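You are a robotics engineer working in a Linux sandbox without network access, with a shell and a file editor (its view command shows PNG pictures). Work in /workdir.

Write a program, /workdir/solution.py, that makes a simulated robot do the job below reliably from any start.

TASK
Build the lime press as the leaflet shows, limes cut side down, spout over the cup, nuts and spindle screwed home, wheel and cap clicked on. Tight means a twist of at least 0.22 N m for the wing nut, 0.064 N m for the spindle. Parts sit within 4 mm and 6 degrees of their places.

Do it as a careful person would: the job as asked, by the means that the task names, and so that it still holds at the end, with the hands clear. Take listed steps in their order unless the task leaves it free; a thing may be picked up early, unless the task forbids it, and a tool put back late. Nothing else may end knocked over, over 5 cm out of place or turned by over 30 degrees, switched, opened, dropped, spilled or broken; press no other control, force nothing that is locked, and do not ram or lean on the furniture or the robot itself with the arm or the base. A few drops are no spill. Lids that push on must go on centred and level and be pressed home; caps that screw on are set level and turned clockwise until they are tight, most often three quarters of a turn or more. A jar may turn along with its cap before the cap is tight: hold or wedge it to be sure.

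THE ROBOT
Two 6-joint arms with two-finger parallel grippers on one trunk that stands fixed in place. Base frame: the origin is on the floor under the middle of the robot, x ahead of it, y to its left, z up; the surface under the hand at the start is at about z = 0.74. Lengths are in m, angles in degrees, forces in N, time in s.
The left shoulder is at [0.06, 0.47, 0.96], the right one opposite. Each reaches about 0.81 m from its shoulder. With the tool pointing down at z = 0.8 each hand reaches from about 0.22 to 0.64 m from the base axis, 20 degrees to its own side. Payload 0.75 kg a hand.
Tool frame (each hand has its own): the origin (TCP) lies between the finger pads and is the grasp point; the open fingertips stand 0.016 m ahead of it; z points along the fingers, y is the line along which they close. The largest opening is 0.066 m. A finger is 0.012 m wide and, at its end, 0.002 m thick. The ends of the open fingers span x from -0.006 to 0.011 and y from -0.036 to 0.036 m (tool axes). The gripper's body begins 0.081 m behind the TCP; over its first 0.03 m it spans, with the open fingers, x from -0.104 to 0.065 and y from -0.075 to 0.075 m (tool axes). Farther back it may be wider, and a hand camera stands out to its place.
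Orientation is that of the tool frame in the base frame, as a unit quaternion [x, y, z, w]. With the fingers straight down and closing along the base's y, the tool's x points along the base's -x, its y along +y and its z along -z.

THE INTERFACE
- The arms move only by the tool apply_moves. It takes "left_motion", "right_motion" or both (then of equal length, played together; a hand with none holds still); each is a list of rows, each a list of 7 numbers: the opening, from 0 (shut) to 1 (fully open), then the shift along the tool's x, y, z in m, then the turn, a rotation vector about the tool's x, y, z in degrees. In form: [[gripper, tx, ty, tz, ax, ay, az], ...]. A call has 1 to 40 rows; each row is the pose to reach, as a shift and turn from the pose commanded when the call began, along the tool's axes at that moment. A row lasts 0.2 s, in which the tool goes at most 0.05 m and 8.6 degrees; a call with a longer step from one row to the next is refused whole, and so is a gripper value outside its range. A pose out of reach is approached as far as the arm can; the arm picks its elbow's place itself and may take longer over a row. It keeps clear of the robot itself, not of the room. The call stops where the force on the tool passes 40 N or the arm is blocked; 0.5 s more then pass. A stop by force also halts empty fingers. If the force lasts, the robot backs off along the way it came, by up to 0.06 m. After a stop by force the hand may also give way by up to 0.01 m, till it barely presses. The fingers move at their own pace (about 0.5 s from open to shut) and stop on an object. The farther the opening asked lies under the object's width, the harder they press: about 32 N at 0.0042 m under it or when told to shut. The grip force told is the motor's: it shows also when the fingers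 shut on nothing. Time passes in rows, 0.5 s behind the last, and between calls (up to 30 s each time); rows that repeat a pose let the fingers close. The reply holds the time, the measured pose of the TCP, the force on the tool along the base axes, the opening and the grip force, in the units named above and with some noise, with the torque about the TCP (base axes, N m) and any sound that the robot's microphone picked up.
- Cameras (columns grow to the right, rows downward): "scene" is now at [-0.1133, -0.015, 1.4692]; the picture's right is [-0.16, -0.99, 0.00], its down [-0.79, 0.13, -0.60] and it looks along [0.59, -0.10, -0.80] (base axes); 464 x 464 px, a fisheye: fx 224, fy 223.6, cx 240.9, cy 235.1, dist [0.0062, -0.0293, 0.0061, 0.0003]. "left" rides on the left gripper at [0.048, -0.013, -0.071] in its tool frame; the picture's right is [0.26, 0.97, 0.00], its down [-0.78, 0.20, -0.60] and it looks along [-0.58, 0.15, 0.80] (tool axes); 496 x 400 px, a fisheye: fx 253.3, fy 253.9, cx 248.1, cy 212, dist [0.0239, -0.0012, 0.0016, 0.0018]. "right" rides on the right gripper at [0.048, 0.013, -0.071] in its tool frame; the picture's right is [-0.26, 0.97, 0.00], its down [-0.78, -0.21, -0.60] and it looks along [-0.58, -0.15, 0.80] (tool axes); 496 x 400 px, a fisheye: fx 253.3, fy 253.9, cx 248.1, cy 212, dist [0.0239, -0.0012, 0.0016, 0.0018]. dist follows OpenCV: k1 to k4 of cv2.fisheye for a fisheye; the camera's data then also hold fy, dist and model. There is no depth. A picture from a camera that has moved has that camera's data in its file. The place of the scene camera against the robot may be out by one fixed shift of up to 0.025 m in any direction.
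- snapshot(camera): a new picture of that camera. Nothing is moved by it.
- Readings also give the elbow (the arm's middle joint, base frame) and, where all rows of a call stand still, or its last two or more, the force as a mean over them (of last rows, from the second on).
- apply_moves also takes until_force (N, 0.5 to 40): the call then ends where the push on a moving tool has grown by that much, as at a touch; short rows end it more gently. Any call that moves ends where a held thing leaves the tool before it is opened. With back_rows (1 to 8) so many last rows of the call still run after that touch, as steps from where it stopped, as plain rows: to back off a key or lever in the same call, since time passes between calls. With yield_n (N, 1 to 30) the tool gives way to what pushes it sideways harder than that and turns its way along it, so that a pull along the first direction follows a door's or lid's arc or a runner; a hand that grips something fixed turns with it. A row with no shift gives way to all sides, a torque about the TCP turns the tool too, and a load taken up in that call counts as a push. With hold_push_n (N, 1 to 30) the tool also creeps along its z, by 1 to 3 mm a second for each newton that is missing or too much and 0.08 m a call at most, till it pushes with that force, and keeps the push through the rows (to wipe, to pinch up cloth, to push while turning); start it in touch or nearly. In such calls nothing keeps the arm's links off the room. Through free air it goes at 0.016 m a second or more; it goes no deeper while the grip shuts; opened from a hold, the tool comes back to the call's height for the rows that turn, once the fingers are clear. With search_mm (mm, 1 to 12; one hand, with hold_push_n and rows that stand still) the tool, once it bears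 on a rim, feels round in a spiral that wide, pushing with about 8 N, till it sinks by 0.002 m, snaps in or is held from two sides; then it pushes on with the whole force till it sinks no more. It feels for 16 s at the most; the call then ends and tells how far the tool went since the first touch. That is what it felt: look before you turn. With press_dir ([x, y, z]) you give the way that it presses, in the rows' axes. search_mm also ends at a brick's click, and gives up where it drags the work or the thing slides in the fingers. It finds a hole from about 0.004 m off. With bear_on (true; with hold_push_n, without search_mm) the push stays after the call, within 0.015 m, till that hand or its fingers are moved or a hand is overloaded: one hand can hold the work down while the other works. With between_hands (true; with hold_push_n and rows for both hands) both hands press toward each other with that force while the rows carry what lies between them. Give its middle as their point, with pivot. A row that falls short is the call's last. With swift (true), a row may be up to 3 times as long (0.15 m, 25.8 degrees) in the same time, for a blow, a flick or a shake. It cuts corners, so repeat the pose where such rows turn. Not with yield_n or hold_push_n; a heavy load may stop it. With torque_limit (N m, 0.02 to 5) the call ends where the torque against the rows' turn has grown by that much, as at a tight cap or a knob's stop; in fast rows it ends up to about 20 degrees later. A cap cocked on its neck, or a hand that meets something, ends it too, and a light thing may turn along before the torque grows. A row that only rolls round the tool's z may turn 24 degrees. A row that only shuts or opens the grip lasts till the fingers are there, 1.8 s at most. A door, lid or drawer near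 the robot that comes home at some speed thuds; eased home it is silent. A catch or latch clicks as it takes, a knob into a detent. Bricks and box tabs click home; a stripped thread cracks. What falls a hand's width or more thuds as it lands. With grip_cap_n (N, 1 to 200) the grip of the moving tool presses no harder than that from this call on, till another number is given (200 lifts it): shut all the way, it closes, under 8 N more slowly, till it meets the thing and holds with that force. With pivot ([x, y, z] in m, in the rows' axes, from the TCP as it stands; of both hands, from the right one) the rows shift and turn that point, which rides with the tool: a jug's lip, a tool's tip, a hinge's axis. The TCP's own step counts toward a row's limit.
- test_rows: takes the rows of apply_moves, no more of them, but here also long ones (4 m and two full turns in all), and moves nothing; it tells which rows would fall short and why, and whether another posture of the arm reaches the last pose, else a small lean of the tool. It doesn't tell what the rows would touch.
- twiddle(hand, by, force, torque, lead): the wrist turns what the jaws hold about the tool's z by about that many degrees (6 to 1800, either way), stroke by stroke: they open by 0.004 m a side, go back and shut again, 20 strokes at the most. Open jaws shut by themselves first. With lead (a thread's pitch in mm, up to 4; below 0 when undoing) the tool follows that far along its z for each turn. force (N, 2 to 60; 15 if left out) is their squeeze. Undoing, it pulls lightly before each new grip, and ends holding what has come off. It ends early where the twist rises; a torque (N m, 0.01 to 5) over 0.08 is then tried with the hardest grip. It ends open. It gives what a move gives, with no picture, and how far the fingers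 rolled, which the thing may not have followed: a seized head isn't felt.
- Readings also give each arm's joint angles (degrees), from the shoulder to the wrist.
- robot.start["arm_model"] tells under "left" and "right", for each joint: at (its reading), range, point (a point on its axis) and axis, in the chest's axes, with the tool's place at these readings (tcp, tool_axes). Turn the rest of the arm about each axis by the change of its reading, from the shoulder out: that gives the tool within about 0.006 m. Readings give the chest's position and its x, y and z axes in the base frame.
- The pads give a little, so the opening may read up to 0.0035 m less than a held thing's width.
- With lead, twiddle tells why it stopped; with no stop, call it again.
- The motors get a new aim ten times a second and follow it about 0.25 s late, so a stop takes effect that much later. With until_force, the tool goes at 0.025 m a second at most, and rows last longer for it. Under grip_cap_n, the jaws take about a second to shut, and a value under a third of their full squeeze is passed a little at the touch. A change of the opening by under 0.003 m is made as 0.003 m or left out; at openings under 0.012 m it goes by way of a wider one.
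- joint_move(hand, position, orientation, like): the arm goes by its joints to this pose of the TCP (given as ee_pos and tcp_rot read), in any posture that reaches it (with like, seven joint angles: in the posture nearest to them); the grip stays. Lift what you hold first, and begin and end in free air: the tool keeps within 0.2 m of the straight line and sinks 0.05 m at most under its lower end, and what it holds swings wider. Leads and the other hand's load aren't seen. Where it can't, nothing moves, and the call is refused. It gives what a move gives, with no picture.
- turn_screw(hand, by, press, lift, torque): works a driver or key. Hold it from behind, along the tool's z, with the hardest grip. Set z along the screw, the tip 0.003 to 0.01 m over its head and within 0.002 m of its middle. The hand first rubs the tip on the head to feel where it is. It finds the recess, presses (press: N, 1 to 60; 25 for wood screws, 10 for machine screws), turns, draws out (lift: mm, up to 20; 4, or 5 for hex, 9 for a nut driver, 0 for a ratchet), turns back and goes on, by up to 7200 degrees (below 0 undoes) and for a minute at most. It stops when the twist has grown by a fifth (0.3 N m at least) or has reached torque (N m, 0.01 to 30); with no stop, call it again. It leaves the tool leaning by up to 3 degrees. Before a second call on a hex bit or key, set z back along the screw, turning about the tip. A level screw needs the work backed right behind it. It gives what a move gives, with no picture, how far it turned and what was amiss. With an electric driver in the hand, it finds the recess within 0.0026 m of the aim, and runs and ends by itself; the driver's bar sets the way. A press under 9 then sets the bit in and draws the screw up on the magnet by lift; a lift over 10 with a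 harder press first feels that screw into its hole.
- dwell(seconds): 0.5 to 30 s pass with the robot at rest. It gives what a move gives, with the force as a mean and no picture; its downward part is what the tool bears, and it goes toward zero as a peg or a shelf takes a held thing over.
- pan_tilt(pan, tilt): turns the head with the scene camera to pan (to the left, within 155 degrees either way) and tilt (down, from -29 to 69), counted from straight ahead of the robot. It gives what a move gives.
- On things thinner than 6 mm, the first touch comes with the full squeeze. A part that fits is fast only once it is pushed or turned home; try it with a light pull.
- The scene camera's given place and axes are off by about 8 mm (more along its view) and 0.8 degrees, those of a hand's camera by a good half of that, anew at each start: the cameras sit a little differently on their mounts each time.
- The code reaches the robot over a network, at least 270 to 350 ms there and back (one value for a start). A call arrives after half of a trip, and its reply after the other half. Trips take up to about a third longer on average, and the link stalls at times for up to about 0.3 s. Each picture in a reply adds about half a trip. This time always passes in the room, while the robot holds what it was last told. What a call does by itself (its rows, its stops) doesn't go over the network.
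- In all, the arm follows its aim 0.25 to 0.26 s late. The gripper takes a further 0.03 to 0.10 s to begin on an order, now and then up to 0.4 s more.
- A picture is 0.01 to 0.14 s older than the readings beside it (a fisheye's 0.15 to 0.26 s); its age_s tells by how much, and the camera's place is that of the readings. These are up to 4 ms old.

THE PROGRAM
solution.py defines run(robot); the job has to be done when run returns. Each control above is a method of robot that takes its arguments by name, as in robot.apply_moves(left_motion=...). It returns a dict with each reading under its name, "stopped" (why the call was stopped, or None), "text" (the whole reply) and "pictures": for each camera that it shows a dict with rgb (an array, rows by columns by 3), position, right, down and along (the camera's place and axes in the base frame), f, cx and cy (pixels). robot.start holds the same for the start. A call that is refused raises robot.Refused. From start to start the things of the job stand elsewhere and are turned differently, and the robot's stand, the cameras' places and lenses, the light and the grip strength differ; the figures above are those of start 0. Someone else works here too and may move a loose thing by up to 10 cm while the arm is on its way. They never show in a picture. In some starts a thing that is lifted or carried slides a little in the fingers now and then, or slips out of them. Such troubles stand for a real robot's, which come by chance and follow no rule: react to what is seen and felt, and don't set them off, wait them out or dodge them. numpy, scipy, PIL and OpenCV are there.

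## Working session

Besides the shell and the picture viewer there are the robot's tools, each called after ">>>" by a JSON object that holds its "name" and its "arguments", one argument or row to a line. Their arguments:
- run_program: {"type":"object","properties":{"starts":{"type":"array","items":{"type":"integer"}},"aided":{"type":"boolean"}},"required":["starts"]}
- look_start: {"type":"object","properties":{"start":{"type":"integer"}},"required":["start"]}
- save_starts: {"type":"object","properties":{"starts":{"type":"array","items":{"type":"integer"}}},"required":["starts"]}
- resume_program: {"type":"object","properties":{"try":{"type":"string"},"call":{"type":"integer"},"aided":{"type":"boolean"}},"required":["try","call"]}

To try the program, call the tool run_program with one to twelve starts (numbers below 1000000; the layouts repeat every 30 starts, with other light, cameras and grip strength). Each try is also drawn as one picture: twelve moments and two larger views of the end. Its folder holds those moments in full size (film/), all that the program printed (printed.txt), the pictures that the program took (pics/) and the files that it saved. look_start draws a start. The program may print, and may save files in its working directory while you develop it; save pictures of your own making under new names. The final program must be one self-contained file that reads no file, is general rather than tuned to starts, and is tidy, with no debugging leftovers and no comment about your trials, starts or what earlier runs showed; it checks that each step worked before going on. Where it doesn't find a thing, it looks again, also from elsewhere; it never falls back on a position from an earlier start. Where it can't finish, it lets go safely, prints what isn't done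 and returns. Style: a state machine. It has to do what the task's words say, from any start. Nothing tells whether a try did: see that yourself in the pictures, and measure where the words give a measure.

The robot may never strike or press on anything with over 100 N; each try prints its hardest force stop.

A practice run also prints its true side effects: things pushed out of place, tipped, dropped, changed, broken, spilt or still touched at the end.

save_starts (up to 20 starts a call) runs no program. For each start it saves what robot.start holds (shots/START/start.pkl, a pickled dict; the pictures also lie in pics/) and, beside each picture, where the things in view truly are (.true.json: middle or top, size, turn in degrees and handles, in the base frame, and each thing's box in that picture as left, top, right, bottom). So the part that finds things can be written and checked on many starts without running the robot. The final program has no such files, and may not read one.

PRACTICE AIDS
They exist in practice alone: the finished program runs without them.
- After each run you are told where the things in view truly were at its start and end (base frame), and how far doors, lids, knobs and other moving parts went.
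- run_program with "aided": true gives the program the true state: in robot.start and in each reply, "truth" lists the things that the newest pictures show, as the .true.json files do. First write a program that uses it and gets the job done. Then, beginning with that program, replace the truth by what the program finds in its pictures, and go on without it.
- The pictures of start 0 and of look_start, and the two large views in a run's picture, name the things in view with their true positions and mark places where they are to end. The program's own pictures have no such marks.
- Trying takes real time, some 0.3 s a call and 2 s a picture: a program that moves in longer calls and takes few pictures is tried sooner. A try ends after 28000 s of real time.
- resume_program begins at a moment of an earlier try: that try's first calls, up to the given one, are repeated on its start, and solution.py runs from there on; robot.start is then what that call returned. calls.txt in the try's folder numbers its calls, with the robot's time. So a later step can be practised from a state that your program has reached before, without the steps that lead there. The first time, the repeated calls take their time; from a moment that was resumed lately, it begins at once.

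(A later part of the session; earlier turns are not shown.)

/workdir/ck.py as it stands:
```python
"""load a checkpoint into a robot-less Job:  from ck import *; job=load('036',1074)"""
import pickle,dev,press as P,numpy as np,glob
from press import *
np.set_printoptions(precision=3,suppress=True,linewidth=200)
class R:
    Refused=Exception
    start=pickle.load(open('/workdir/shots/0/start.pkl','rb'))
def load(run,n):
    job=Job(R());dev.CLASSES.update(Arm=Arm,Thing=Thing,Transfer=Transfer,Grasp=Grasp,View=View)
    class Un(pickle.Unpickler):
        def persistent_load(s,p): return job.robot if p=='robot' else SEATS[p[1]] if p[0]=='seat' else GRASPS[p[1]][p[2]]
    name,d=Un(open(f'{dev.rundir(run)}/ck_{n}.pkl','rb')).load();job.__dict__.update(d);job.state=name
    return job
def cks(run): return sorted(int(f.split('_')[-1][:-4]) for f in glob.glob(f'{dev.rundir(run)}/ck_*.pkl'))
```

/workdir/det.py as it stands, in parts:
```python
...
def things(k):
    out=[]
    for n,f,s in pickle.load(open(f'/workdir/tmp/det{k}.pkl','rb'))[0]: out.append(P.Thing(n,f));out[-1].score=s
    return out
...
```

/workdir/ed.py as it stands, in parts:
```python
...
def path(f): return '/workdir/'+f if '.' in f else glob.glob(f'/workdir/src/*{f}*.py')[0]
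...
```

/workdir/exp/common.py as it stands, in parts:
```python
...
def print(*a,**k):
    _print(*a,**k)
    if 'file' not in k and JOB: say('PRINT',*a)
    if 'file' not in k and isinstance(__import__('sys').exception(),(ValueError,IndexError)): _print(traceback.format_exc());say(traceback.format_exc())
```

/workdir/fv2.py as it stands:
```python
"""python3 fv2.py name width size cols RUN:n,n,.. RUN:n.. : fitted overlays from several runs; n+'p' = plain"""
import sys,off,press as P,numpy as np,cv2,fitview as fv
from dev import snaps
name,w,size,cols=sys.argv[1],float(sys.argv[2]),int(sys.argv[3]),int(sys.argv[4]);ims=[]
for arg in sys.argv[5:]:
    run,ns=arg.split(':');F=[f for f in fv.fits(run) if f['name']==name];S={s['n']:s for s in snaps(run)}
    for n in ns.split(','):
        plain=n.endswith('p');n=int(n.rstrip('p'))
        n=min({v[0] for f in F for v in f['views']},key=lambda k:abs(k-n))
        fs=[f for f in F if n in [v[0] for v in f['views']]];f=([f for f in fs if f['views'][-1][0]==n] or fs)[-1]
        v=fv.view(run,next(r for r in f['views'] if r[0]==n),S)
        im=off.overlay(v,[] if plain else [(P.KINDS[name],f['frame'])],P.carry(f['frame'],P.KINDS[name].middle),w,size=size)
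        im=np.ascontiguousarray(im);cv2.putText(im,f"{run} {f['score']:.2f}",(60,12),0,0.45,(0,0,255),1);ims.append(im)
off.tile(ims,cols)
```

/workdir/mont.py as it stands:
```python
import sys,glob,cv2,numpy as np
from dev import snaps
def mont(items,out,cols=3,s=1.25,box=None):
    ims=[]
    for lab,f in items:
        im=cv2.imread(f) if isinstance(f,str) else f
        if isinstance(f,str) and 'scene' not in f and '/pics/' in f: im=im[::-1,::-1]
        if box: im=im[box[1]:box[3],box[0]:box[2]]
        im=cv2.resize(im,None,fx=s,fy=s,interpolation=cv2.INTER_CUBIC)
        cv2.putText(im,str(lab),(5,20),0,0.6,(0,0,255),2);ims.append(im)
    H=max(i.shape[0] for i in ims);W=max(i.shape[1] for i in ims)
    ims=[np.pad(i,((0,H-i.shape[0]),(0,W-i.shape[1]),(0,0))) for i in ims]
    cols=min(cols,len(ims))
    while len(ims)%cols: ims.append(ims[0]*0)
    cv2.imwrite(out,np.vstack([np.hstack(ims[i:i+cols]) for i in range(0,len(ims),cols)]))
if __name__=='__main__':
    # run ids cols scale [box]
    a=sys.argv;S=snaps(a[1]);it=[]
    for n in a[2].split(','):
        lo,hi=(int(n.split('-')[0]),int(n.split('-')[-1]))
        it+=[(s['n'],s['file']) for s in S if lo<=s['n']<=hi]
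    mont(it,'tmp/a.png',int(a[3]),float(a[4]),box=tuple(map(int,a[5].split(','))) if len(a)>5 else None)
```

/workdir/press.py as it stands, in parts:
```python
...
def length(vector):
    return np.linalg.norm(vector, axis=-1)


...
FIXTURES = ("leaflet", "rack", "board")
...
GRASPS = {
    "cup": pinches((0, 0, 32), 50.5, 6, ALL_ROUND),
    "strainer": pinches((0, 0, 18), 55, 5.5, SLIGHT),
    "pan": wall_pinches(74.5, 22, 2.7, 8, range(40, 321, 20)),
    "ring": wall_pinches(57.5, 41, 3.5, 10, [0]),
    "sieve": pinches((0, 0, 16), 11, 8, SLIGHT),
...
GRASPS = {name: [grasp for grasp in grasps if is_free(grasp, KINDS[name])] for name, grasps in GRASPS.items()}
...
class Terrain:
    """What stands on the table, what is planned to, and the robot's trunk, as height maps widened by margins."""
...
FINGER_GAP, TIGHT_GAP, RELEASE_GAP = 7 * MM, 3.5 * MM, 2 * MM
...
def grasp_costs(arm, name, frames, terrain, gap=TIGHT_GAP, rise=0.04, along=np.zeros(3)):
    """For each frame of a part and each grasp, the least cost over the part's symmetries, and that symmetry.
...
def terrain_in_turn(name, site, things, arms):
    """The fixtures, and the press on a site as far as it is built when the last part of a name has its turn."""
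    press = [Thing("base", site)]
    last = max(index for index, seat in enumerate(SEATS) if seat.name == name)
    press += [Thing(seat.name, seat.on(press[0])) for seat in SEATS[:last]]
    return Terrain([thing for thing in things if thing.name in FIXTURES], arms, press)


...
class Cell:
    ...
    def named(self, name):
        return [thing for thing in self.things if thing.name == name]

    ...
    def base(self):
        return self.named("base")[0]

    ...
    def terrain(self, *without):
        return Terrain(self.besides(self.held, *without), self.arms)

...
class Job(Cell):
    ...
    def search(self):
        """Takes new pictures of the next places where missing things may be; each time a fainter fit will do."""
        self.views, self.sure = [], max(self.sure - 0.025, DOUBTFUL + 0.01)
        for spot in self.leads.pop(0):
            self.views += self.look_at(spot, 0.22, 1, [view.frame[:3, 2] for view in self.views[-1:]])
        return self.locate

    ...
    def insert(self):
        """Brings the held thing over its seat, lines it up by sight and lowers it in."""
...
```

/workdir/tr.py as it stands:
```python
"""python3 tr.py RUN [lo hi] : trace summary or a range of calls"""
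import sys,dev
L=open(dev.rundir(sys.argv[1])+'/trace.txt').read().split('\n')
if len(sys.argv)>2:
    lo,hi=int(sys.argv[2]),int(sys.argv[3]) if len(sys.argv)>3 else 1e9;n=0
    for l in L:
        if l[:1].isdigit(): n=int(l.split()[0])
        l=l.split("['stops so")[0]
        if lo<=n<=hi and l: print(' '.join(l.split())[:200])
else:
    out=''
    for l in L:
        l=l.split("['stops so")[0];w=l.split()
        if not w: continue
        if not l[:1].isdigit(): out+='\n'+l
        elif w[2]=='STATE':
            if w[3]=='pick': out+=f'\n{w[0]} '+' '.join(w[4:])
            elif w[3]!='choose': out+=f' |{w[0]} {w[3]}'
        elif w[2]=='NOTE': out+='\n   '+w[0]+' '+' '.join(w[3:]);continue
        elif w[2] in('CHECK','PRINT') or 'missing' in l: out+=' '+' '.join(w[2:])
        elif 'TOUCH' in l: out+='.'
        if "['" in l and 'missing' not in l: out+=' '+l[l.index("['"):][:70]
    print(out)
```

```bash
cd /workdir && cat > /tmp/t7.py <<'E'
import sys; sys.path.insert(0,'/workdir')
from ck import *
import det
for n in (42,59):
    job=load('042.40',n);nut=job.named('nut')[1]
    for lab,terr in (('now',job.terrain(nut)),('later',terrain_in_turn('nut',job.base.frame,job.things,job.arms)),('fix',Terrain([t for t in job.things if t.name in FIXTURES],job.arms))):
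        for arm in job.arms:
            for ov in (0,.004):
                c,t=grasp_costs(arm,'nut',nut.frame[None],terr,TIGHT_GAP-ov)
                if np.isfinite(c).any(): print(n,lab,arm.side,ov,[(i,round(GRASPS['nut'][i].width*1e3),round(float(v),1)) for i,v in enumerate(c[0]) if np.isfinite(v)])
for t in det.things(10):
    if t.name=='nut': print(t.middle,t.frame[:3,2],t.score)
E
sed -i 's/GRASPS\[p\[1\]\]\[p\[2\]\]/GRASPS[p[1]][p[2]%len(GRASPS[p[1]])]/' ck.py; python3 /tmp/t7.py; (python3 dry2.py "[8,16,11]" > /tmp/o1 2>&1 & python3 dry2.py "[29,21,3]" > /tmp/o2 2>&1; wait); cat /tmp/o1 /tmp/o2
```

```text
42 now right 0 [(78, 34, 10.0), (93, 34, 7.9), (95, 34, 8.0)]
42 now right 0.004 [(78, 34, 11.3), (93, 34, 10.1), (95, 34, 10.3)]
42 later right 0 [(78, 34, 15.3), (80, 34, 14.3), (93, 34, 14.1), (95, 34, 14.3)]
42 later right 0.004 [(78, 34, 15.3), (80, 34, 14.3), (93, 34, 14.1), (95, 34, 14.3)]
42 fix left 0.004 [(83, 34, 15.1)]
42 fix right 0 [(78, 34, 10.0), (80, 34, 9.0), (93, 34, 7.9), (95, 34, 8.0)]
42 fix right 0.004 [(78, 34, 11.3), (80, 34, 10.3), (93, 34, 10.1), (95, 34, 10.3)]
59 now left 0.004 [(83, 34, 15.1)]
59 now right 0 [(78, 34, 10.0), (93, 34, 7.9), (95, 34, 8.0)]
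59 now right 0.004 [(78, 34, 11.3), (93, 34, 10.1), (95, 34, 10.3)]
59 later right 0 [(78, 34, 10.0), (80, 34, 9.0), (93, 34, 7.9), (95, 34, 8.0)]
59 later right 0.004 [(78, 34, 11.3), (80, 34, 10.3), (93, 34, 10.1), (95, 34, 10.3)]
59 fix left 0.004 [(83, 34, 15.1)]
59 fix right 0 [(78, 34, 10.0), (80, 34, 9.0), (93, 34, 7.9), (95, 34, 8.0)]
59 fix right 0.004 [(78, 34, 11.3), (80, 34, 10.3), (93, 34, 10.1), (95, 34, 10.3)]
[0.582 0.001 0.758] [ 0.029 -0.03   0.999] 0.21030687936180556
[0.279 0.025 0.748] [0.132 0.991 0.032] 0.35793177410017407
8: plateL strainerL nutL46 || [0.43 0.2 ] 150 nutR55 spindleL55 capR58!-1 34 97s
16: panL plateL spindleR || [0.46 0.2 ] 140 nutR50 nutL55 nutR55 spindleL46 35 131s
11: panL plateL || [0.43 0.18] 140 sleeveR46 nutR46 nutR46 spindleR42 spindleL46 33 99s
29: panL || [0.46 0.18] 140 sleeveR55 nutR50 nutR46 spindleL45 capR58 34 130s
21: plateL || [0.37 0.16] 134 nutR46 nutR55 spindleR42 spindleL45 34 102s
3: panL plateL spindleR30 || [0.45 0.2 ] 140 nutR44 nutR55 nutR55 spindleL45 34 107s
```

```bash
cd /workdir && f(){ echo "== $1"; python3 tr.py 042.$1 $2 $3 | cut -c1-170 | sed -E 's/^([0-9]+) [0-9]+s\/[0-9]+/\1/'; }; f 31 776 782; f 32 94 106; f 32 218 231
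```

```text
== 31
776 l 13 [ 300. 400. 1030.] err [-0.1 -0.7 -2. ] [ 0.1 -0.4 0. ] F [ 5.4 -2. 1.8] op66.0
778 r 39 [ 426.6 -303.3 795.7] err [-1.8 -1.9 0.1] [ 0.2 -0.3 -0.1] F [-0.3 0.4 1.4] op66.0
779 fit nut [779] 0.53 [ 1.4 -0. 2.2] [1.2 5.2 0.1] 0.1s
780 r 4 [ 432.8 -332.6 780.7] err [-1.7 -1.2 -0.6] [ 0.2 -0.4 0.1] F [-1. 0.9 1.9] op53.1
781 fit nut [779, 781] 0.42 [ 0.2 -0.1 -0.4] [ 0. 0. -0.] 0.1s
781 PRINT pick: the right arm can't reach
781 STATE recover right nut stage w39 lean60
782 r 4 [ 430.9 -331.6 810.3] err [ 1.5 0.3 -0.9] [-0. 0.3 0.2] F [ 1. 0. -3.2] op53.1
782 STATE choose
782 STATE pick right nut stage w39 lean90
== 32
94 fit base [94] 0.53 [ 0.7 -0.2 0.2] [0.2 0. 0.2] 0.1s
95 l 23 [556.8 170.5 924.3] err [-0.8 -0.7 -1.1] [ 0.2 -0.1 -0.2] F [ 1. -0.7 3.3] op33.3
96 l 5 [556.8 170.5 916.3] err [-1. -0.3 -0.6] [ 0.2 -0.2 -0.2] F [1.2 0.2 2.8] op33.3
97 l open 0.0 -> 7.7 sq33 moved [0.2 0.2 0.2]
98 r 23 [566.8 -19.6 924. ] err [ 1.2 -0. 2. ] [-0.1 -0. 0.1] F [3.3 3. 2.3] op33.0
99 r 3 [566.8 -19.6 916. ] err [ 0.1 -0.1 0.1] [-0. -0. -0.] F [-4. -3.3 2.2] op33.0
100 r open 0.0 -> 7.7 sq33 moved [ 0.2 -0.4 0.3]
102 l open 30.0 -> 29.5 sq0 moved [ 0.8 -0.2 0.1]
103 r open 30.0 -> 30.0 sq0 moved [ 4.5 11. -5.4]
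104 l 4 [434.1 296.4 966.3] err [0.6 0.1 0.7] [-0. 0.2 -0.3] F [ 0.8 -0.9 -4.4] op29.5
104 PRINT drag: the right arm can't reach
104 STATE recover
105 l 4 [434.1 296.6 995.4] err [0.3 0.6 0.2] [ 0.1 -0.1 -0.1] F [ 1.9 -1.4 -5.2] op29.5
106 r 4 [386.6 109.7 948.1] err [ 5.1 -1.8 5.4] [ 0.6 0.6 -0.4] F [ 3.2 6.2 -3.3] op29.7
106 STATE choose
106 STATE pick left cup seat w50 lean0
== 32
218 l 1 [312.3 224.1 784.7] err [-1.3 0.2 -2.5] [-0. -0.4 -0.1] F [ 4.4 -3.3 -4.4] op46.2
219 l 2 [312.3 224.1 784.7] err [1.4 0. 1.1] [0. 0.5 0. ] F [-4.4 3.9 1.4] op46.2
220 l 1 [312.3 224.1 784.7] err [-1.3 -0.7 -2. ] [-0. -0.4 -0. ] F [ 5.9 -3.9 -5. ] op46.2
221 l 2 [312.3 224.1 784.7] err [ 0.7 -0.6 0.4] [-0. -0.1 -0.1] F [ 0.4 -0.7 2.1] op46.2
222 l 4 TOUCH [312.3 224.1 777.2] err [-3.5 -0.6 -4.3] [-0. -0.3 -0.2] F [-5. 4.6 14.2] op46.2
223 fit HELD cup [223] 0.49 [ 0.2 0. -2.4] [ 0. 4.2 -0.2] 0.1s
224 l 2 [313.5 224.1 790.4] err [-0.5 -1. -0.9] [-0. -0.1 0.2] F [ 2.5 -3. -5.2] op46.2
225 fit HELD cup [225] 0.50 [ 0.2 -0. -2.4] [ 0.2 4.5 -0.2] 0.1s
225 fit base [145, 225] 0.35 [ 0.2 -0.2 -0.1] [-0. -0. -0.1] 0.1s
226 l 3 [314.5 223.9 787. ] err [ 0.9 -0.1 0.7] [-0.1 0.2 -0.2] F [ 0.9 -1.4 2.2] op46.2
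227 l 2 [314.5 223.9 784. ] err [ 1. -0.1 1. ] [-0.2 0.3 -0.3] F [ 0.5 -0.3 2.8] op46.2
228 l 1 [314.5 223.9 784. ] err [-0. -0.1 -0.3] [ 0.1 -0.1 0.4] F [ 3.9 -2.9 -4.5] op46.2
229 l 4 TOUCH [314.5 223.8 776.5] err [-1.3 -0.2 -4.1] [-0. -0.4 -0. ] F [-3.7 3.8 18.5] op46.0
230 fit HELD cup [230] 0.51 [ 0.2 -0.2 -3.6] [ 0.3 4.3 -0.2] 0.1s
230 PRINT insert: the cup doesn't go in
230 STATE recover left cup seat w50 lean0
231 l 4 [315.2 223.2 810.7] err [-1. -0.2 -1.2] [ 0.1 -0.3 0.3] F [-0.7 -1.1 -6.2] op46.0
231 STATE put_down left cup stage w50 lean0
```

```bash
cd /workdir && f(){ echo "== $1"; python3 tr.py 042.$1 $2 $3 | cut -c1-170 | sed -E 's/^([0-9]+) [0-9]+s\/[0-9]+/\1/'; }; f 32 132 160 | grep -E "fit|TOUCH|STATE|open"; f 32 231 262 | grep -E "fit|TOUCH|STATE|open|CHECK"; python3 mont.py 042.32 139,145,147,223 4 0.8
```

```text
134 fit base [132, 134] 0.21 [-2.8 0.6 0.2] [-0. -0.1 0.3] 0.1s
134 fit cup [132, 134] 0.54 [ 1.3 -0.9 -3.3] [-0.2 -0.8 0. ] 0.1s
134 STATE choose
134 STATE pick left cup seat w50 lean0
136 fit cup [136] 0.56 [ 0.4 -0.1 -0.6] [-0.5 -0.8 0. ] 0.1s
138 fit cup [136, 138] 0.59 [-0.2 0. 0.1] [ 0.3 -0.1 0. ] 0.2s
141 l 3 TOUCH [315.6 235.2 802.3] err [-0.6 0.4 0.1] [-0.1 0.1 0.2] F [0. 0. 4.2] op66.0
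142 l open 0.0 -> 49.3 sq33 moved [-0.1 -0.3 0.2]
143 STATE insert left cup seat w50 lean0
145 fit HELD cup [145] 0.52 [-0.3 -0.1 0. ] [0.1 0.1 0. ] 0.1s
145 fit base [145] 0.27 [ 0.1 -2.4 1.4] [ 0.2 -0.2 -2. ] 0.0s
147 fit HELD cup [147] 0.54 [-0.3 -0.2 0.1] [ 0.2 -0.1 0. ] 0.1s
147 fit base [145, 147] 0.28 [-0.1 0.1 0.7] [ 0.1 -0. -0.2] 0.1s
150 l 4 TOUCH [315.3 228.6 795.4] err [-0.7 -0.6 -2.2] [ 0.2 -0. -0.2] F [-3.8 2.7 13.5] op48.5
151 fit HELD cup [151] 0.54 [-0.2 0.1 -3.6] [-0.5 -0.4 -0. ] 0.1s
153 fit HELD cup [153] 0.53 [-0. 0. -0.1] [-0. 0. -0.] 0.1s
153 fit base [145, 153] 0.29 [-0. -0.3 0.5] [ 0.1 -0. -0.2] 0.1s
160 l 5 TOUCH [315.1 227.8 791.2] err [-1.9 0.5 -4.6] [-0.1 -0.5 -0. ] F [-1.9 2.4 16.4] op48.3
231 STATE put_down left cup stage w50 lean0
233 fit HELD cup [233] 0.42 [-0.3 0.1 -3.1] [-0.1 3.8 -0.2] 0.1s
235 l 4 TOUCH [302.8 34.9 760.8] err [-1.1 -0.6 -1.6] [ 0.1 -0.4 0.2] F [-0.1 -0.7 5.2] op46.0
236 l open 57.5 -> 58.0 sq0 moved [ 0.1 -0. 0.1]
238 fit cup [238] 0.45 [ 0.2 -1.1 -0.3] [ 0.6 -0.6 -0. ] 0.1s
238 STATE choose
238 STATE pick left cup seat w50 lean15
240 fit cup [240] 0.44 [ 0.4 0.1 -0.8] [-0.1 -0.1 -0. ] 0.1s
242 fit cup [240, 242] 0.47 [-0. 0.2 -0. ] [0. 0. 0.] 0.1s
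245 l 3 TOUCH [299.8 32.9 782.1] err [-0. -0.1 -1.4] [-0.2 -0.1 -0. ] F [ 1.3 -2. 2.4] op66.0
246 l open 0.0 -> 49.8 sq33 moved [-0.1 -0.4 0.3]
247 STATE insert left cup seat w50 lean15
249 fit HELD cup [249] 0.49 [-0.1 0.1 0.1] [-0.3 -0.5 -0.1] 0.1s
249 fit base [249] 0.55 [-0.1 -1.4 -0.4] [ 0.2 0.2 -1.6] 0.0s
251 fit HELD cup [251] 0.53 [-0. 0.1 -0. ] [-0.2 -0.4 -0.1] 0.1s
251 fit base [249, 251] 0.54 [ 0. -0.1 -0. ] [-0.1 0. -0.1] 0.1s
254 l 4 TOUCH [313.8 220.2 796.3] err [-0.7 -0.1 -1.4] [ 0.1 -0.4 0.2] F [ 1.3 -0.9 7.9] op49.8
255 fit HELD cup [255] 0.54 [ 0.1 0.2 -0.1] [-0.3 -0.1 -0.1] 0.1s
256 l open 57.5 -> 57.8 sq0 moved [0.3 0. 0.3]
257 STATE check left cup seat w50 lean15
258 l open 66.0 -> 65.8 sq0 moved [ 0.7 0.1 -0.3]
261 fit base [259, 261] 0.53 [-0. -0.5 0.2] [-0.1 0. -0. ] 0.1s
261 fit cup [259, 261] 0.58 [-0.6 -0. -0.4] [-0.3 0. -0.1] 0.1s
261 CHECK cup [0.7 0.1 0.2] [0.4 0. 0. ] True
261 STATE choose
261 STATE pick left strainer seat w55 lean0
```

View /workdir/tmp/a.png

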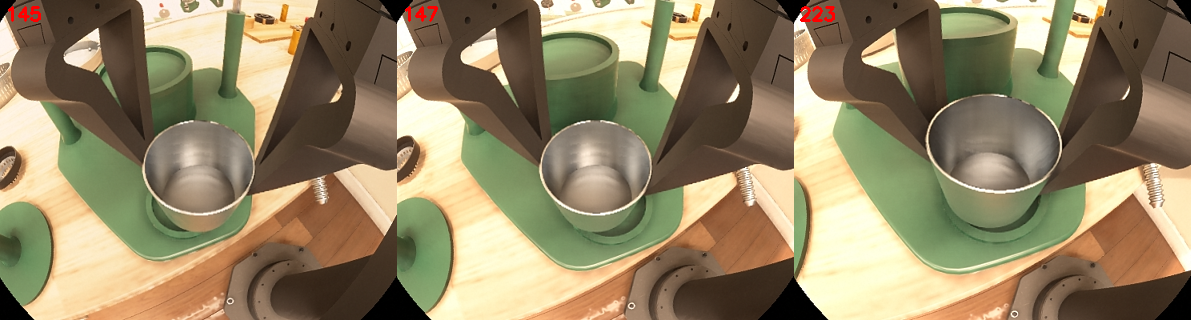

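```bash
cd /workdir && cat runs/042*/trace.txt | grep "fit base" | sed -E 's/.*\] (0\.[0-9]+) \[.*/\1/' | python3 -c "
import sys,numpy as np
v=np.array([float(x) for x in sys.stdin]);print(len(v),np.histogram(v,np.arange(0,0.75,0.05))[0])"; for s in 31 34 35 36 37 39 40 41; do grep "fit base" runs/042_start$s/trace.txt | grep -E "\] 0\.([0-2][0-9]|3[0-4]) " | cut -c1-110 | head -4; done; f(){ echo "== $1"; python3 tr.py 042.$1 $2 $3 | cut -c1-170 | sed -E 's/^([0-9]+) [0-9]+s\/[0-9]+/\1/'; }; f 32 925 951; f 32 990 1000;  f 32 1015 1023; f 34 866 874
```

```text
0 [0 0 0 0 0 0 0 0 0 0 0 0 0 0]
== 32
925 roll 37@14 q6 53->89 z206.7 Mz0.08 Fz9.4 op16.0
926 roll -180@23 q6 89->-90 z203.3 Mz0.02 Fz1.7 op50.0
927 fit base [927] 0.46 [ 0.5 -2.2 0.4] [ 0.1 -0. -0.2] 0.1s
927 fit nut [927] 0.22 [ 0.2 -1.2 1.1] [-1. -0.5 -3.1] 0.1s
928 l 5 [403.8 112.5 951.6] err [0.4 0.2 0. ] [-0.1 -0. 0.2] F [-7. 8. -1.8] op50.0
930 roll 185@14 q6 -95->89 z211.2 Mz0.03 Fz0.8 op15.8
931 roll -180@23 q6 89->-90 z211.3 Mz-0.03 Fz-0.5 op49.8
932 roll 180@14 q6 -90->89 z210.8 Mz0.07 Fz1.4 op15.8
933 roll -180@23 q6 89->-90 z210.9 Mz-0.01 Fz0.5 op49.8
934 roll 180@14 q6 -90->89 z210.2 Mz0.01 Fz3.4 op15.8
935 roll -180@23 q6 89->-90 z209.7 Mz-0.01 Fz1.0 op49.8
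936 fit base [936] 0.51 [-0.3 -0.2 0. ] [-0. -0. -0.1] 0.1s
936 fit nut [936] 0.21 [-0.4 0.3 -1.3] [0. 0.1 5.2] 0.1s
937 l 2 [403.9 113.7 951. ] err [ 1.4 -0.1 1.3] [-0.2 0.1 -0.2] F [ 5.7 -6.3 -0.9] op49.8
938 l 1 [403.9 113.7 951. ] err [ 1.4 -0.3 1.3] [-0.1 0.1 -0.2] F [ 8.1 -8.4 1.1] op49.8
939 l 1 [403.9 113.7 951. ] err [ 1.3 -0.2 1.1] [-0.1 0.1 -0.2] F [ 5.3 -5.7 -0.1] op49.8
941 roll 178@14 q6 -88->89 z209.0 Mz0.07 Fz1.2 op15.5
942 roll -180@23 q6 89->-89 z209.5 Mz0.02 Fz0.0 op49.5
943 roll 180@14 q6 -89->89 z209.1 Mz0.02 Fz2.9 op14.7
944 roll -180@23 q6 89->-90 z209.3 Mz0.03 Fz1.4 op49.8
945 roll 180@14 q6 -90->90 z208.9 Mz0.05 Fz0.9 op14.7
946 roll -180@23 q6 90->-89 z208.8 Mz0.00 Fz0.8 op49.8
947 fit base [947] 0.51 [ 0.2 -0.4 0.1] [-0. -0. -0.1] 0.1s
947 fit nut [947] 0.22 [-0.1 0.6 -1.5] [ 0.1 0. -18.6] 0.1s
948 l 5 [403.4 113.5 950.6] err [-0.3 -0.2 -0.6] [-0. -0. 0.3] F [-0.1 -0.5 -3.6] op49.8
950 roll 201@14 q6 -111->89 z211.9 Mz0.04 Fz-1.7 op0.0
950 PRINT screw: the nut isn't gripped
950 STATE recover left nut seat w17 lean0
951 l open 7.0 -> 5.5 sq0 moved [-1.7 -0.6 -0.2]
== 32
990 l 8 [385.8 136.9 969.2] err [-0.3 -0.1 -2.1] [ 0.3 -0.1 0. ] F [ 0. -1.8 2.9] op65.5
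991 fit base [988, 991] 0.54 [0. 0.2 0.1] [-0.1 -0. -0.2] 0.2s
991 fit nut [988, 991] 0.26 [0.8 0.1 0.2] [ 0. -0.3 -0.1] 0.2s
991 CHECK nut [ 0.6 0.5 -0.2] [ 0.2 0.4 137.2] True
991 STATE choose
991 STATE centre
992 l 15 [426.1 213.5 987.4] err [ 0.5 -0.3 0.8] [0.1 0.2 0. ] F [ 8.8 -7.1 0.3] op65.5
994 l 15 [360.9 173.2 970.6] err [-0.4 -1.3 0.9] [ 0.2 -0. -0.1] F [-0.3 2. 1. ] op65.5
995 fit base [993, 995] 0.49 [-0.5 0.4 0.7] [ 0.1 -0. -0. ] 0.2s
995 fit ring [993, 995] 0.62 [-0.1 -0.5 0. ] [-0. -0.2 0. ] 0.1s
995 fit plate [993, 995] 0.50 [-0.2 -0.7 -0. ] [-0.1 -0.3 0. ] 0.1s
995 CENTRE ring[-0.3 0. 0.1] plate[-0.3 -0.9 0.8]
995 STATE choose
995 STATE pick left spindle stage w28 lean90
996 l 18 [275. 66.7 809.4] err [-0.1 -1.4 -1.5] [ 0.4 -0.2 0. ] F [ 1.2 -0.6 2.9] op65.5
997 fit spindle [997] 0.21 [ 1.1 -5.6 -0.3] [-0. -0.1 -6.8] 0.1s
998 l 4 [282.7 84.2 794.4] err [ 0.9 0.8 -0.5] [-0.2 0.1 -0.1] F [-0.4 0.3 2.3] op41.5
999 fit spindle [997, 999] 0.19 [ 0.1 -0.1 -0.5] [-0. -0. 0.6] 0.1s
999 PRINT pick: the spindle isn't where it should be
999 STATE recover left spindle stage w28 lean90
1000 l 4 [282.2 85.3 824.8] err [-0.1 -0. -0.3] [0. 0.3 0. ] F [ 0.1 -0.8 -5.4] op41.5
1000 STATE choose
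1000 STATE search
== 32
1015 l 4 [306.8 81.2 792.3] err [-0. -0.3 1.9] [-0.2 0.1 0.3] F [ 1. -2.1 -6.7] op6.5
1015 STATE put_down left spindle stage w9 lean90
1016 l 36 [477.9 408.7 788.3] err [-1.4 0.7 1.8] [-0.4 -0. -0.2] F [0.6 0.4 2.1] op6.5
1017 fit HELD spindle [1017] 0.25 [-2.8 1.5 4.8] [ 0. -7.8 1.2] 0.1s
1018 l 4 [477.8 407. 769.4] err [ 0.9 -0.9 0.8] [-0.2 -0. 0.3] F [-7.4 -0.3 1.5] op6.5
1019 l 4 TOUCH [477.8 407. 761.9] err [0.7 0. 0.3] [-0.2 -0. 0.2] F [ 1.8 -0.7 1.8] op6.5
1020 l open 16.2 -> 16.5 sq0 moved [-0.5 0.1 0. ]
1021 l 5 [477.5 406.9 801.6] err [-0.2 -0.8 -1.4] [ 0.1 -0.1 0. ] F [ 3. -0.2 -5.3] op16.5
1022 fit spindle [1022] 0.19 [-7.1 -3.5 -0.9] [-0.1 1.5 0.7] 0.1s
1022 PRINT put_down: the spindle isn't where it should be
1022 STATE recover left spindle stage w9 lean90
1023 l 4 [478.3 406.8 833. ] err [-0.7 0.7 0. ] [-0.1 0.1 0. ] F [ 0. -0.1 -4. ] op16.5
1023 STATE choose
1023 STATE search
== 34
866 r 4 [ 477.1 -508. 781.8] err [0.3 0.8 2.7] [-0.2 0.2 0. ] F [-0.7 -0.5 -6.7] op25.2
866 STATE put_down right spindle stage w28 lean90
867 r 27 [351.7 -33. 783.3] err [1.3 0.6 2.1] [ 0.1 0.2 -0.1] F [0.6 0. 1.7] op25.2
868 fit HELD spindle [868] 0.36 [-0.4 -0.3 -0.3] [-0. 0.8 0.6] 0.1s
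869 r 4 [351.2 -32.8 763.9] err [-1.1 0.2 0.5] [-0.2 -0. 0.3] F [2.3 2.5 2.5] op25.2
870 r 4 TOUCH [351.2 -32.8 756.4] err [-0.9 -0.1 -0.3] [-0.2 -0.1 0.3] F [1.3 0.1 1.8] op25.2
871 r open 35.0 -> 35.2 sq0 moved [ 0.3 -0.2 0.3]
872 r 5 [351.7 -33.1 796.3] err [ 0.2 -0.8 2.9] [ 0.2 -0. -0.1] F [ 0.2 0.4 -5.6] op35.2
873 fit spindle [873] 0.16 [-1.2 3.8 0.4] [-0. 0.4 -2.9] 0.1s
873 PRINT put_down: the spindle isn't where it should be
873 STATE recover right spindle stage w28 lean90
874 r 4 [351.3 -33.9 823.5] err [-0.4 0.6 1.8] [-0.1 0. -0.3] F [ 0.7 0.6 -4.8] op35.2
874 STATE choose
874 STATE search
```

```bash
cd /workdir && grep -m3 "fit base" runs/042_start31/trace.txt; cat > /tmp/t12.py <<'E'
import glob,re,numpy as np,collections
for lab,pat in (('before','03[1-8]*'),('042','042*')):
    D=collections.defaultdict(list)
    for f in sorted(glob.glob(f'/workdir/runs/{pat}/trace.txt')):
        st=''
        for l in open(f):
            w=l.split()
            if len(w)>3 and w[2]=='STATE': st=w[3]
            m=re.search(r'fit +(HELD )?(\w+) +\[[\d, ]*\] +(0\.\d+)',l)
            if m and m.group(2) in('nut','spindle','washer','base'): D[m.group(2),'held' if m.group(1) else st if m.group(2)!='base' else ''].append(float(m.group(3)))
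    for k,v in sorted(D.items()):
        if len(v)>8: print(lab,k,len(v),np.percentile(v,[0,2,10,50,90]).round(2))
E
python3 /tmp/t12.py; python3 fv2.py nut 0.07 260 6 042.32:916,927,936,947,988,991
```

```text
before ('base', '') 654 [0.   0.   0.37 0.48 0.55]
before ('nut', 'check') 16 [0.21 0.21 0.22 0.26 0.28]
before ('nut', 'held') 76 [0.17 0.22 0.28 0.41 0.47]
before ('nut', 'pick') 94 [0.07 0.17 0.26 0.38 0.45]
before ('nut', 'put_down') 26 [0.17 0.18 0.2  0.32 0.44]
before ('nut', 'screw') 87 [0.26 0.29 0.4  0.46 0.51]
before ('spindle', 'held') 29 [0.29 0.29 0.3  0.38 0.53]
before ('spindle', 'insert') 29 [0.21 0.21 0.23 0.27 0.51]
before ('spindle', 'pick') 36 [0.07 0.1  0.15 0.29 0.35]
before ('spindle', 'regrip') 16 [0.4  0.4  0.42 0.45 0.5 ]
before ('spindle', 'screw') 21 [0.28 0.3  0.34 0.38 0.41]
before ('washer', 'check') 16 [0.5  0.5  0.52 0.55 0.59]
before ('washer', 'held') 82 [0.33 0.36 0.39 0.48 0.56]
before ('washer', 'pick') 72 [0.03 0.05 0.43 0.56 0.61]
before ('washer', 'put_down') 18 [0.36 0.36 0.37 0.44 0.5 ]
042 ('base', '') 711 [0.   0.   0.36 0.49 0.56]
042 ('nut', 'check') 15 [0.21 0.22 0.23 0.26 0.27]
042 ('nut', 'held') 75 [0.2  0.25 0.29 0.43 0.47]
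042 ('nut', 'pick') 122 [0.01 0.03 0.09 0.36 0.45]
042 ('nut', 'put_down') 20 [0.27 0.27 0.28 0.36 0.47]
042 ('nut', 'screw') 83 [0.21 0.22 0.38 0.45 0.5 ]
042 ('spindle', 'held') 24 [0.25 0.27 0.31 0.39 0.46]
042 ('spindle', 'pick') 28 [0.19 0.19 0.21 0.3  0.38]
042 ('spindle', 'regrip') 12 [0.37 0.37 0.39 0.46 0.49]
042 ('spindle', 'screw') 18 [0.31 0.32 0.34 0.38 0.44]
042 ('washer', 'check') 18 [0.47 0.47 0.49 0.52 0.56]
042 ('washer', 'held') 72 [0.33 0.38 0.41 0.5  0.57]
042 ('washer', 'pick') 74 [0.38 0.39 0.42 0.55 0.61]
042 ('washer', 'put_down') 18 [0.35 0.36 0.42 0.46 0.5 ]
```

View /workdir/tmp/a.png

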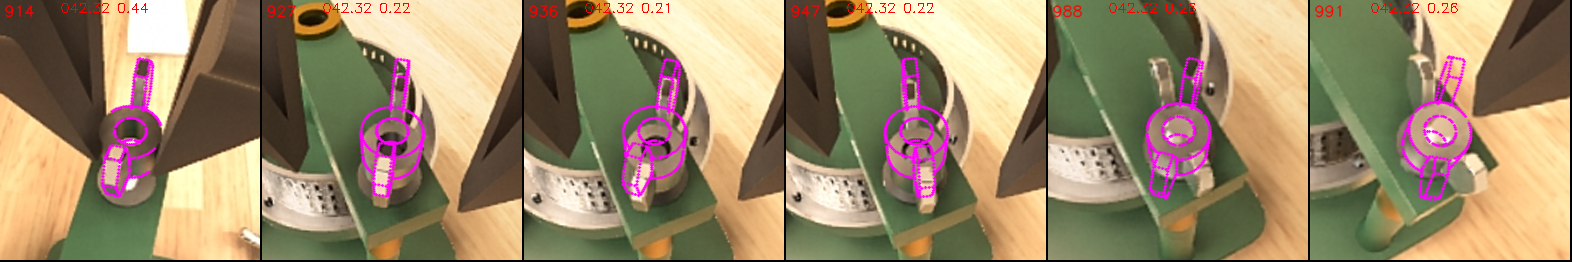

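```bash
cd /workdir && f(){ echo "== $1"; python3 tr.py 042.$1 $2 $3 | cut -c1-170 | sed -E 's/^([0-9]+) [0-9]+s\/[0-9]+/\1/'; }; f 32 909 926; f 41 793 800; f 41 172 200 | grep -E "fit|TOUCH|STATE|open"; python3 fv2.py spindle 0.13 300 5 042.32:997,999,1017,1022 042.34:873
```

```text
== 32
909 l open 0.0 -> 15.8 sq33 moved [0.1 0.3 0.1]
910 l 4 [320.4 -3. 784.1] err [ 0.5 -1.2 3.2] [0.4 0.2 0.1] F [ 0. -0.5 -5.7] op15.8
910 STATE insert left nut seat w17 lean0
911 l 17 [371.2 115.3 982.3] err [0.5 0.8 1.8] [-0.2 0.3 -0.1] F [ 6. -5.8 -1.1] op15.8
912 fit HELD nut [912] 0.47 [-0.4 0.1 0.2] [ 0.1 0.3 -0.9] 0.1s
912 fit base [912] 0.33 [ 2.6 -0.1 -0.5] [ 0.2 -0.3 0.5] 0.1s
913 l 7 [401. 114.1 964.4] err [-0.1 0.6 -0.2] [ 0. -0.1 0. ] F [ 1.3 -1.2 1.5] op15.8
914 fit HELD nut [914] 0.44 [-0.2 0.1 0.1] [ 0.4 0.3 -0.5] 0.1s
914 fit base [912, 914] 0.37 [-0.6 -0.4 -0.2] [ 0.1 -0.2 -0.2] 0.1s
915 l 2 [401.1 113.6 961.3] err [ 0.5 0.8 -1.5] [ 0.1 -0. 0.2] F [ 6.4 -6.1 -0.4] op15.8
916 l 3 [401.1 113.6 958.3] err [ 0.6 0.4 -1.2] [ 0. -0. 0.1] F [ 7.3 -8.2 1.2] op15.8
917 l 1 [401.1 113.6 958.3] err [ 0.6 1.3 -0.2] [-0.3 -0.1 0.1] F [ 5.5 -4.2 2.5] op15.8
918 l 1 [401.1 113.6 958.3] err [0.5 0.7 0.6] [-0.2 0. 0. ] F [-2.8 3.6 -0.7] op15.8
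919 l 1 [401.1 113.6 958.3] err [-0.1 -0.4 0.5] [-0.1 0.1 0.1] F [-6.1 6.6 -2.5] op15.8
920 l 4 TOUCH [401. 113.6 950.8] err [-0.7 0. -2.5] [-0.2 -0.2 -0.1] F [-1.2 2. 7.4] op15.8
921 fit HELD nut [921] 0.42 [-0.2 0.1 -0.1] [ 0.4 0.5 -0.6] 0.1s
922 l 1 TOUCH [400.9 112.9 950.8] err [-0. 0.1 -2.4] [-0.3 -0.2 -0. ] F [ 7.8 -6.7 3.8] op15.8
923 l 2 TOUCH [400.9 112.9 948.3] err [-0.5 0.5 -5. ] [-0.5 -0.4 -0. ] F [-4. 4.4 6.6] op15.8
924 l 2 TOUCH [400.9 112.9 945.8] err [-0.6 1. -7.6] [-0.6 -0.4 -0.1] F [-1.1 2.3 12.6] op15.8
924 STATE screw left nut seat w17 lean0
925 roll 37@14 q6 53->89 z206.7 Mz0.08 Fz9.4 op16.0
926 roll -180@23 q6 89->-90 z203.3 Mz0.02 Fz1.7 op50.0
== 41
793 fit nut [793] 0.37 [0.7 0.3 0.4] [ 0.1 -0.5 -1.7] 0.1s
793 STATE choose
793 STATE pick right nut stage w39 lean40
794 r 37 [329.5 -51.2 792.1] err [-0.7 0.6 -1.2] [0.1 0.1 0.2] F [-4.8 -3.9 3.2] op65.5
795 fit nut [795] 0.34 [ 0.3 0.9 -0.1] [0.3 2.5 6.4] 0.1s
796 r 4 [305.4 -66. 777.1] err [0.9 1.7 1. ] [-0.1 0.3 0.1] F [-1.4 -2. 2.9] op52.6
797 fit nut [795, 797] 0.32 [ 0.2 0.1 -0.2] [0. 0. 0.] 0.1s
798 r 2 [304.4 -66.9 773. ] err [-0. -1.5 0.9] [ 0.4 -0. 0.3] F [-0.5 -0.3 2.6] op52.6
799 r 4 [304.4 -66.9 757.6] err [ 6.9 2.1 -4.2] [-0.5 0.3 1.6] F [-8.4 -7.4 18.8] op52.6
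799 PRINT pick: the right hand has met something
799 STATE recover right nut stage w39 lean40
800 r 4 [306.5 -64.8 795.3] err [-1. -1.1 0.9] [0.4 0.3 0.3] F [ 3.6 3.6 -4.7] op52.6
800 STATE choose
800 STATE pick right nut stage w39 lean40
172 STATE insert left pan seat w3 lean10
174 fit HELD pan [174] 0.47 [ 1.2 0.7 -1.1] [ 1. -1. 0.5] 0.1s
174 fit base [174] 0.48 [-0.2 -0.1 -0. ] [-0.1 0.1 0. ] 0.1s
176 fit HELD pan [176] 0.50 [ 1.1 0.7 -1.1] [ 1. -1. 0.5] 0.1s
176 fit base [174, 176] 0.54 [-0. -0.1 0. ] [-0. 0. 0.] 0.1s
179 l 4 TOUCH [356. 184.3 835.5] err [ 1. -0.5 -1.2] [-0. -0. 0.2] F [ 0.3 -0.6 4.6] op2.4
180 fit HELD pan [180] 0.52 [ 1.4 0.6 -3.8] [ 2.5 -2.3 -0.4] 0.1s
182 fit HELD pan [182] 0.49 [ 1.1 0.7 -1.3] [ 1.1 -1.2 0.5] 0.1s
182 fit base [174, 182] 0.54 [ 0. -0. 0.1] [0. 0. 0.] 0.1s
188 l 5 TOUCH [356.1 184.4 835.3] err [ 1.5 -1.3 -1.6] [0.3 0.3 0.2] F [ 1.1 -0.7 3.8] op2.4
189 fit HELD pan [189] 0.50 [ 1.4 0.5 -3.8] [ 2.4 -2.4 -0.4] 0.1s
191 fit HELD pan [191] 0.46 [ 1.1 0.7 -1.5] [ 1.2 -1.3 0.5] 0.1s
191 fit base [174, 191] 0.55 [-0. 0. 0.1] [-0. -0. 0.] 0.1s
196 l 5 TOUCH [356.1 183.5 835.3] err [ 2. -0.8 -2.2] [0.5 0.3 0.2] F [-1.3 0.3 5.6] op2.4
197 fit HELD pan [197] 0.49 [ 1.3 0.5 -5. ] [ 3.3 -2. -0.9] 0.1s
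199 fit HELD pan [199] 0.49 [ 1.1 0.7 -1.4] [ 1.2 -1.1 0.4] 0.1s
199 fit base [174, 199] 0.55 [-0. 0. 0.1] [-0. -0. -0.] 0.1s
```

View /workdir/tmp/a.png

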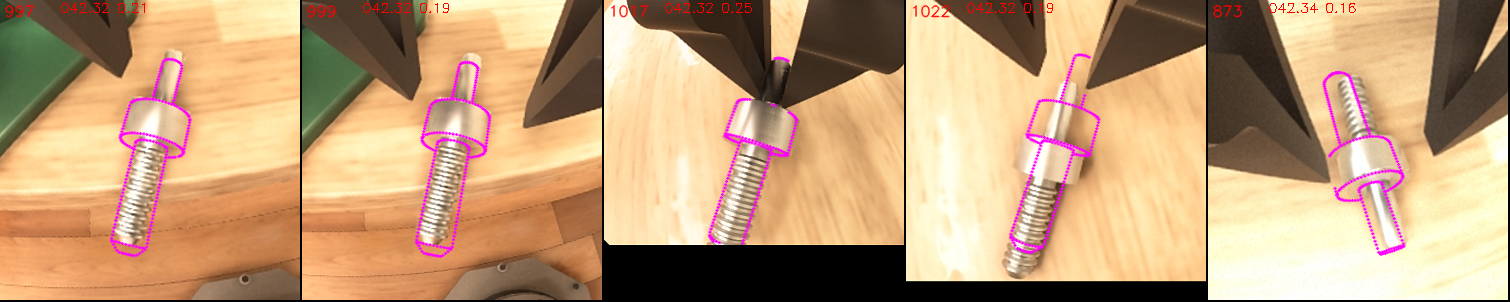

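```bash
cd /workdir && python3 tr.py 042.32 | cut -c1-150 | head -8; cat > /tmp/t7.py <<'E'
import sys; sys.path.insert(0,'/workdir')
from ck import *
last=None
for n in cks('042.32'):
    job=load('042.32',n);s=job.named('spindle')
    if s and (last is None or length(s[0].middle-last)>0.003): last=s[0].middle;print(n,job.state,last,s[0].frame[:3,2],job.area[0,0])
E
python3 /tmp/t7.py
```

```text
 |0 survey |38 locate [('pan', np.float64(0.32)), ('spindle', np.float64(0.31)), ('nut', np.float64(0.33))] missing []
42 left pan stage w3 lean0. |51 put_down.
58 left plate stage w23 lean0. |67 put_down.
74 left strainer stage w55 lean0. |83 put_down. |90 drag PRINT drag: the right arm can't reach |104 recover
106 left cup seat w50 lean0. |117 insert. |130 check CHECK cup [-1. -0.9 3.2] [ 0.2 -0.8 0. ] False
134 left cup seat w50 lean0. |143 insert............ PRINT insert: the cup doesn't go in |230 recover |231 put_down.
238 left cup seat w50 lean15. |247 insert. |257 check CHECK cup [0.7 0.1 0.2] [0.4 0. 0. ] True
261 left strainer seat w55 lean0. |270 insert.. |281 check CHECK strainer [1.1 0.7 0. ] [ 0.1 0.1 -0. ] True
38 choose [0.277 0.099 0.75 ] [ 0.881 -0.442  0.171] 0.2605
42 pick [0.277 0.099 0.753] [ 0.895 -0.438  0.087] 0.2605
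1005 pick [0.277 0.095 0.753] [ 0.925 -0.369  0.087] 0.2605
1015 put_down [0.278 0.094 0.774] [ 0.876 -0.391  0.282] 0.2605
1027 pick [0.461 0.371 0.753] [0.467 0.88  0.087] 0.2605
1036 insert [0.457 0.37  0.776] [0.482 0.863 0.151] 0.2605
1051 regrip [0.418 0.205 0.946] [ 0.007 -0.002  1.   ] 0.2605
1086 check [0.418 0.205 0.931] [-0.  0.  1.] 0.2605
```

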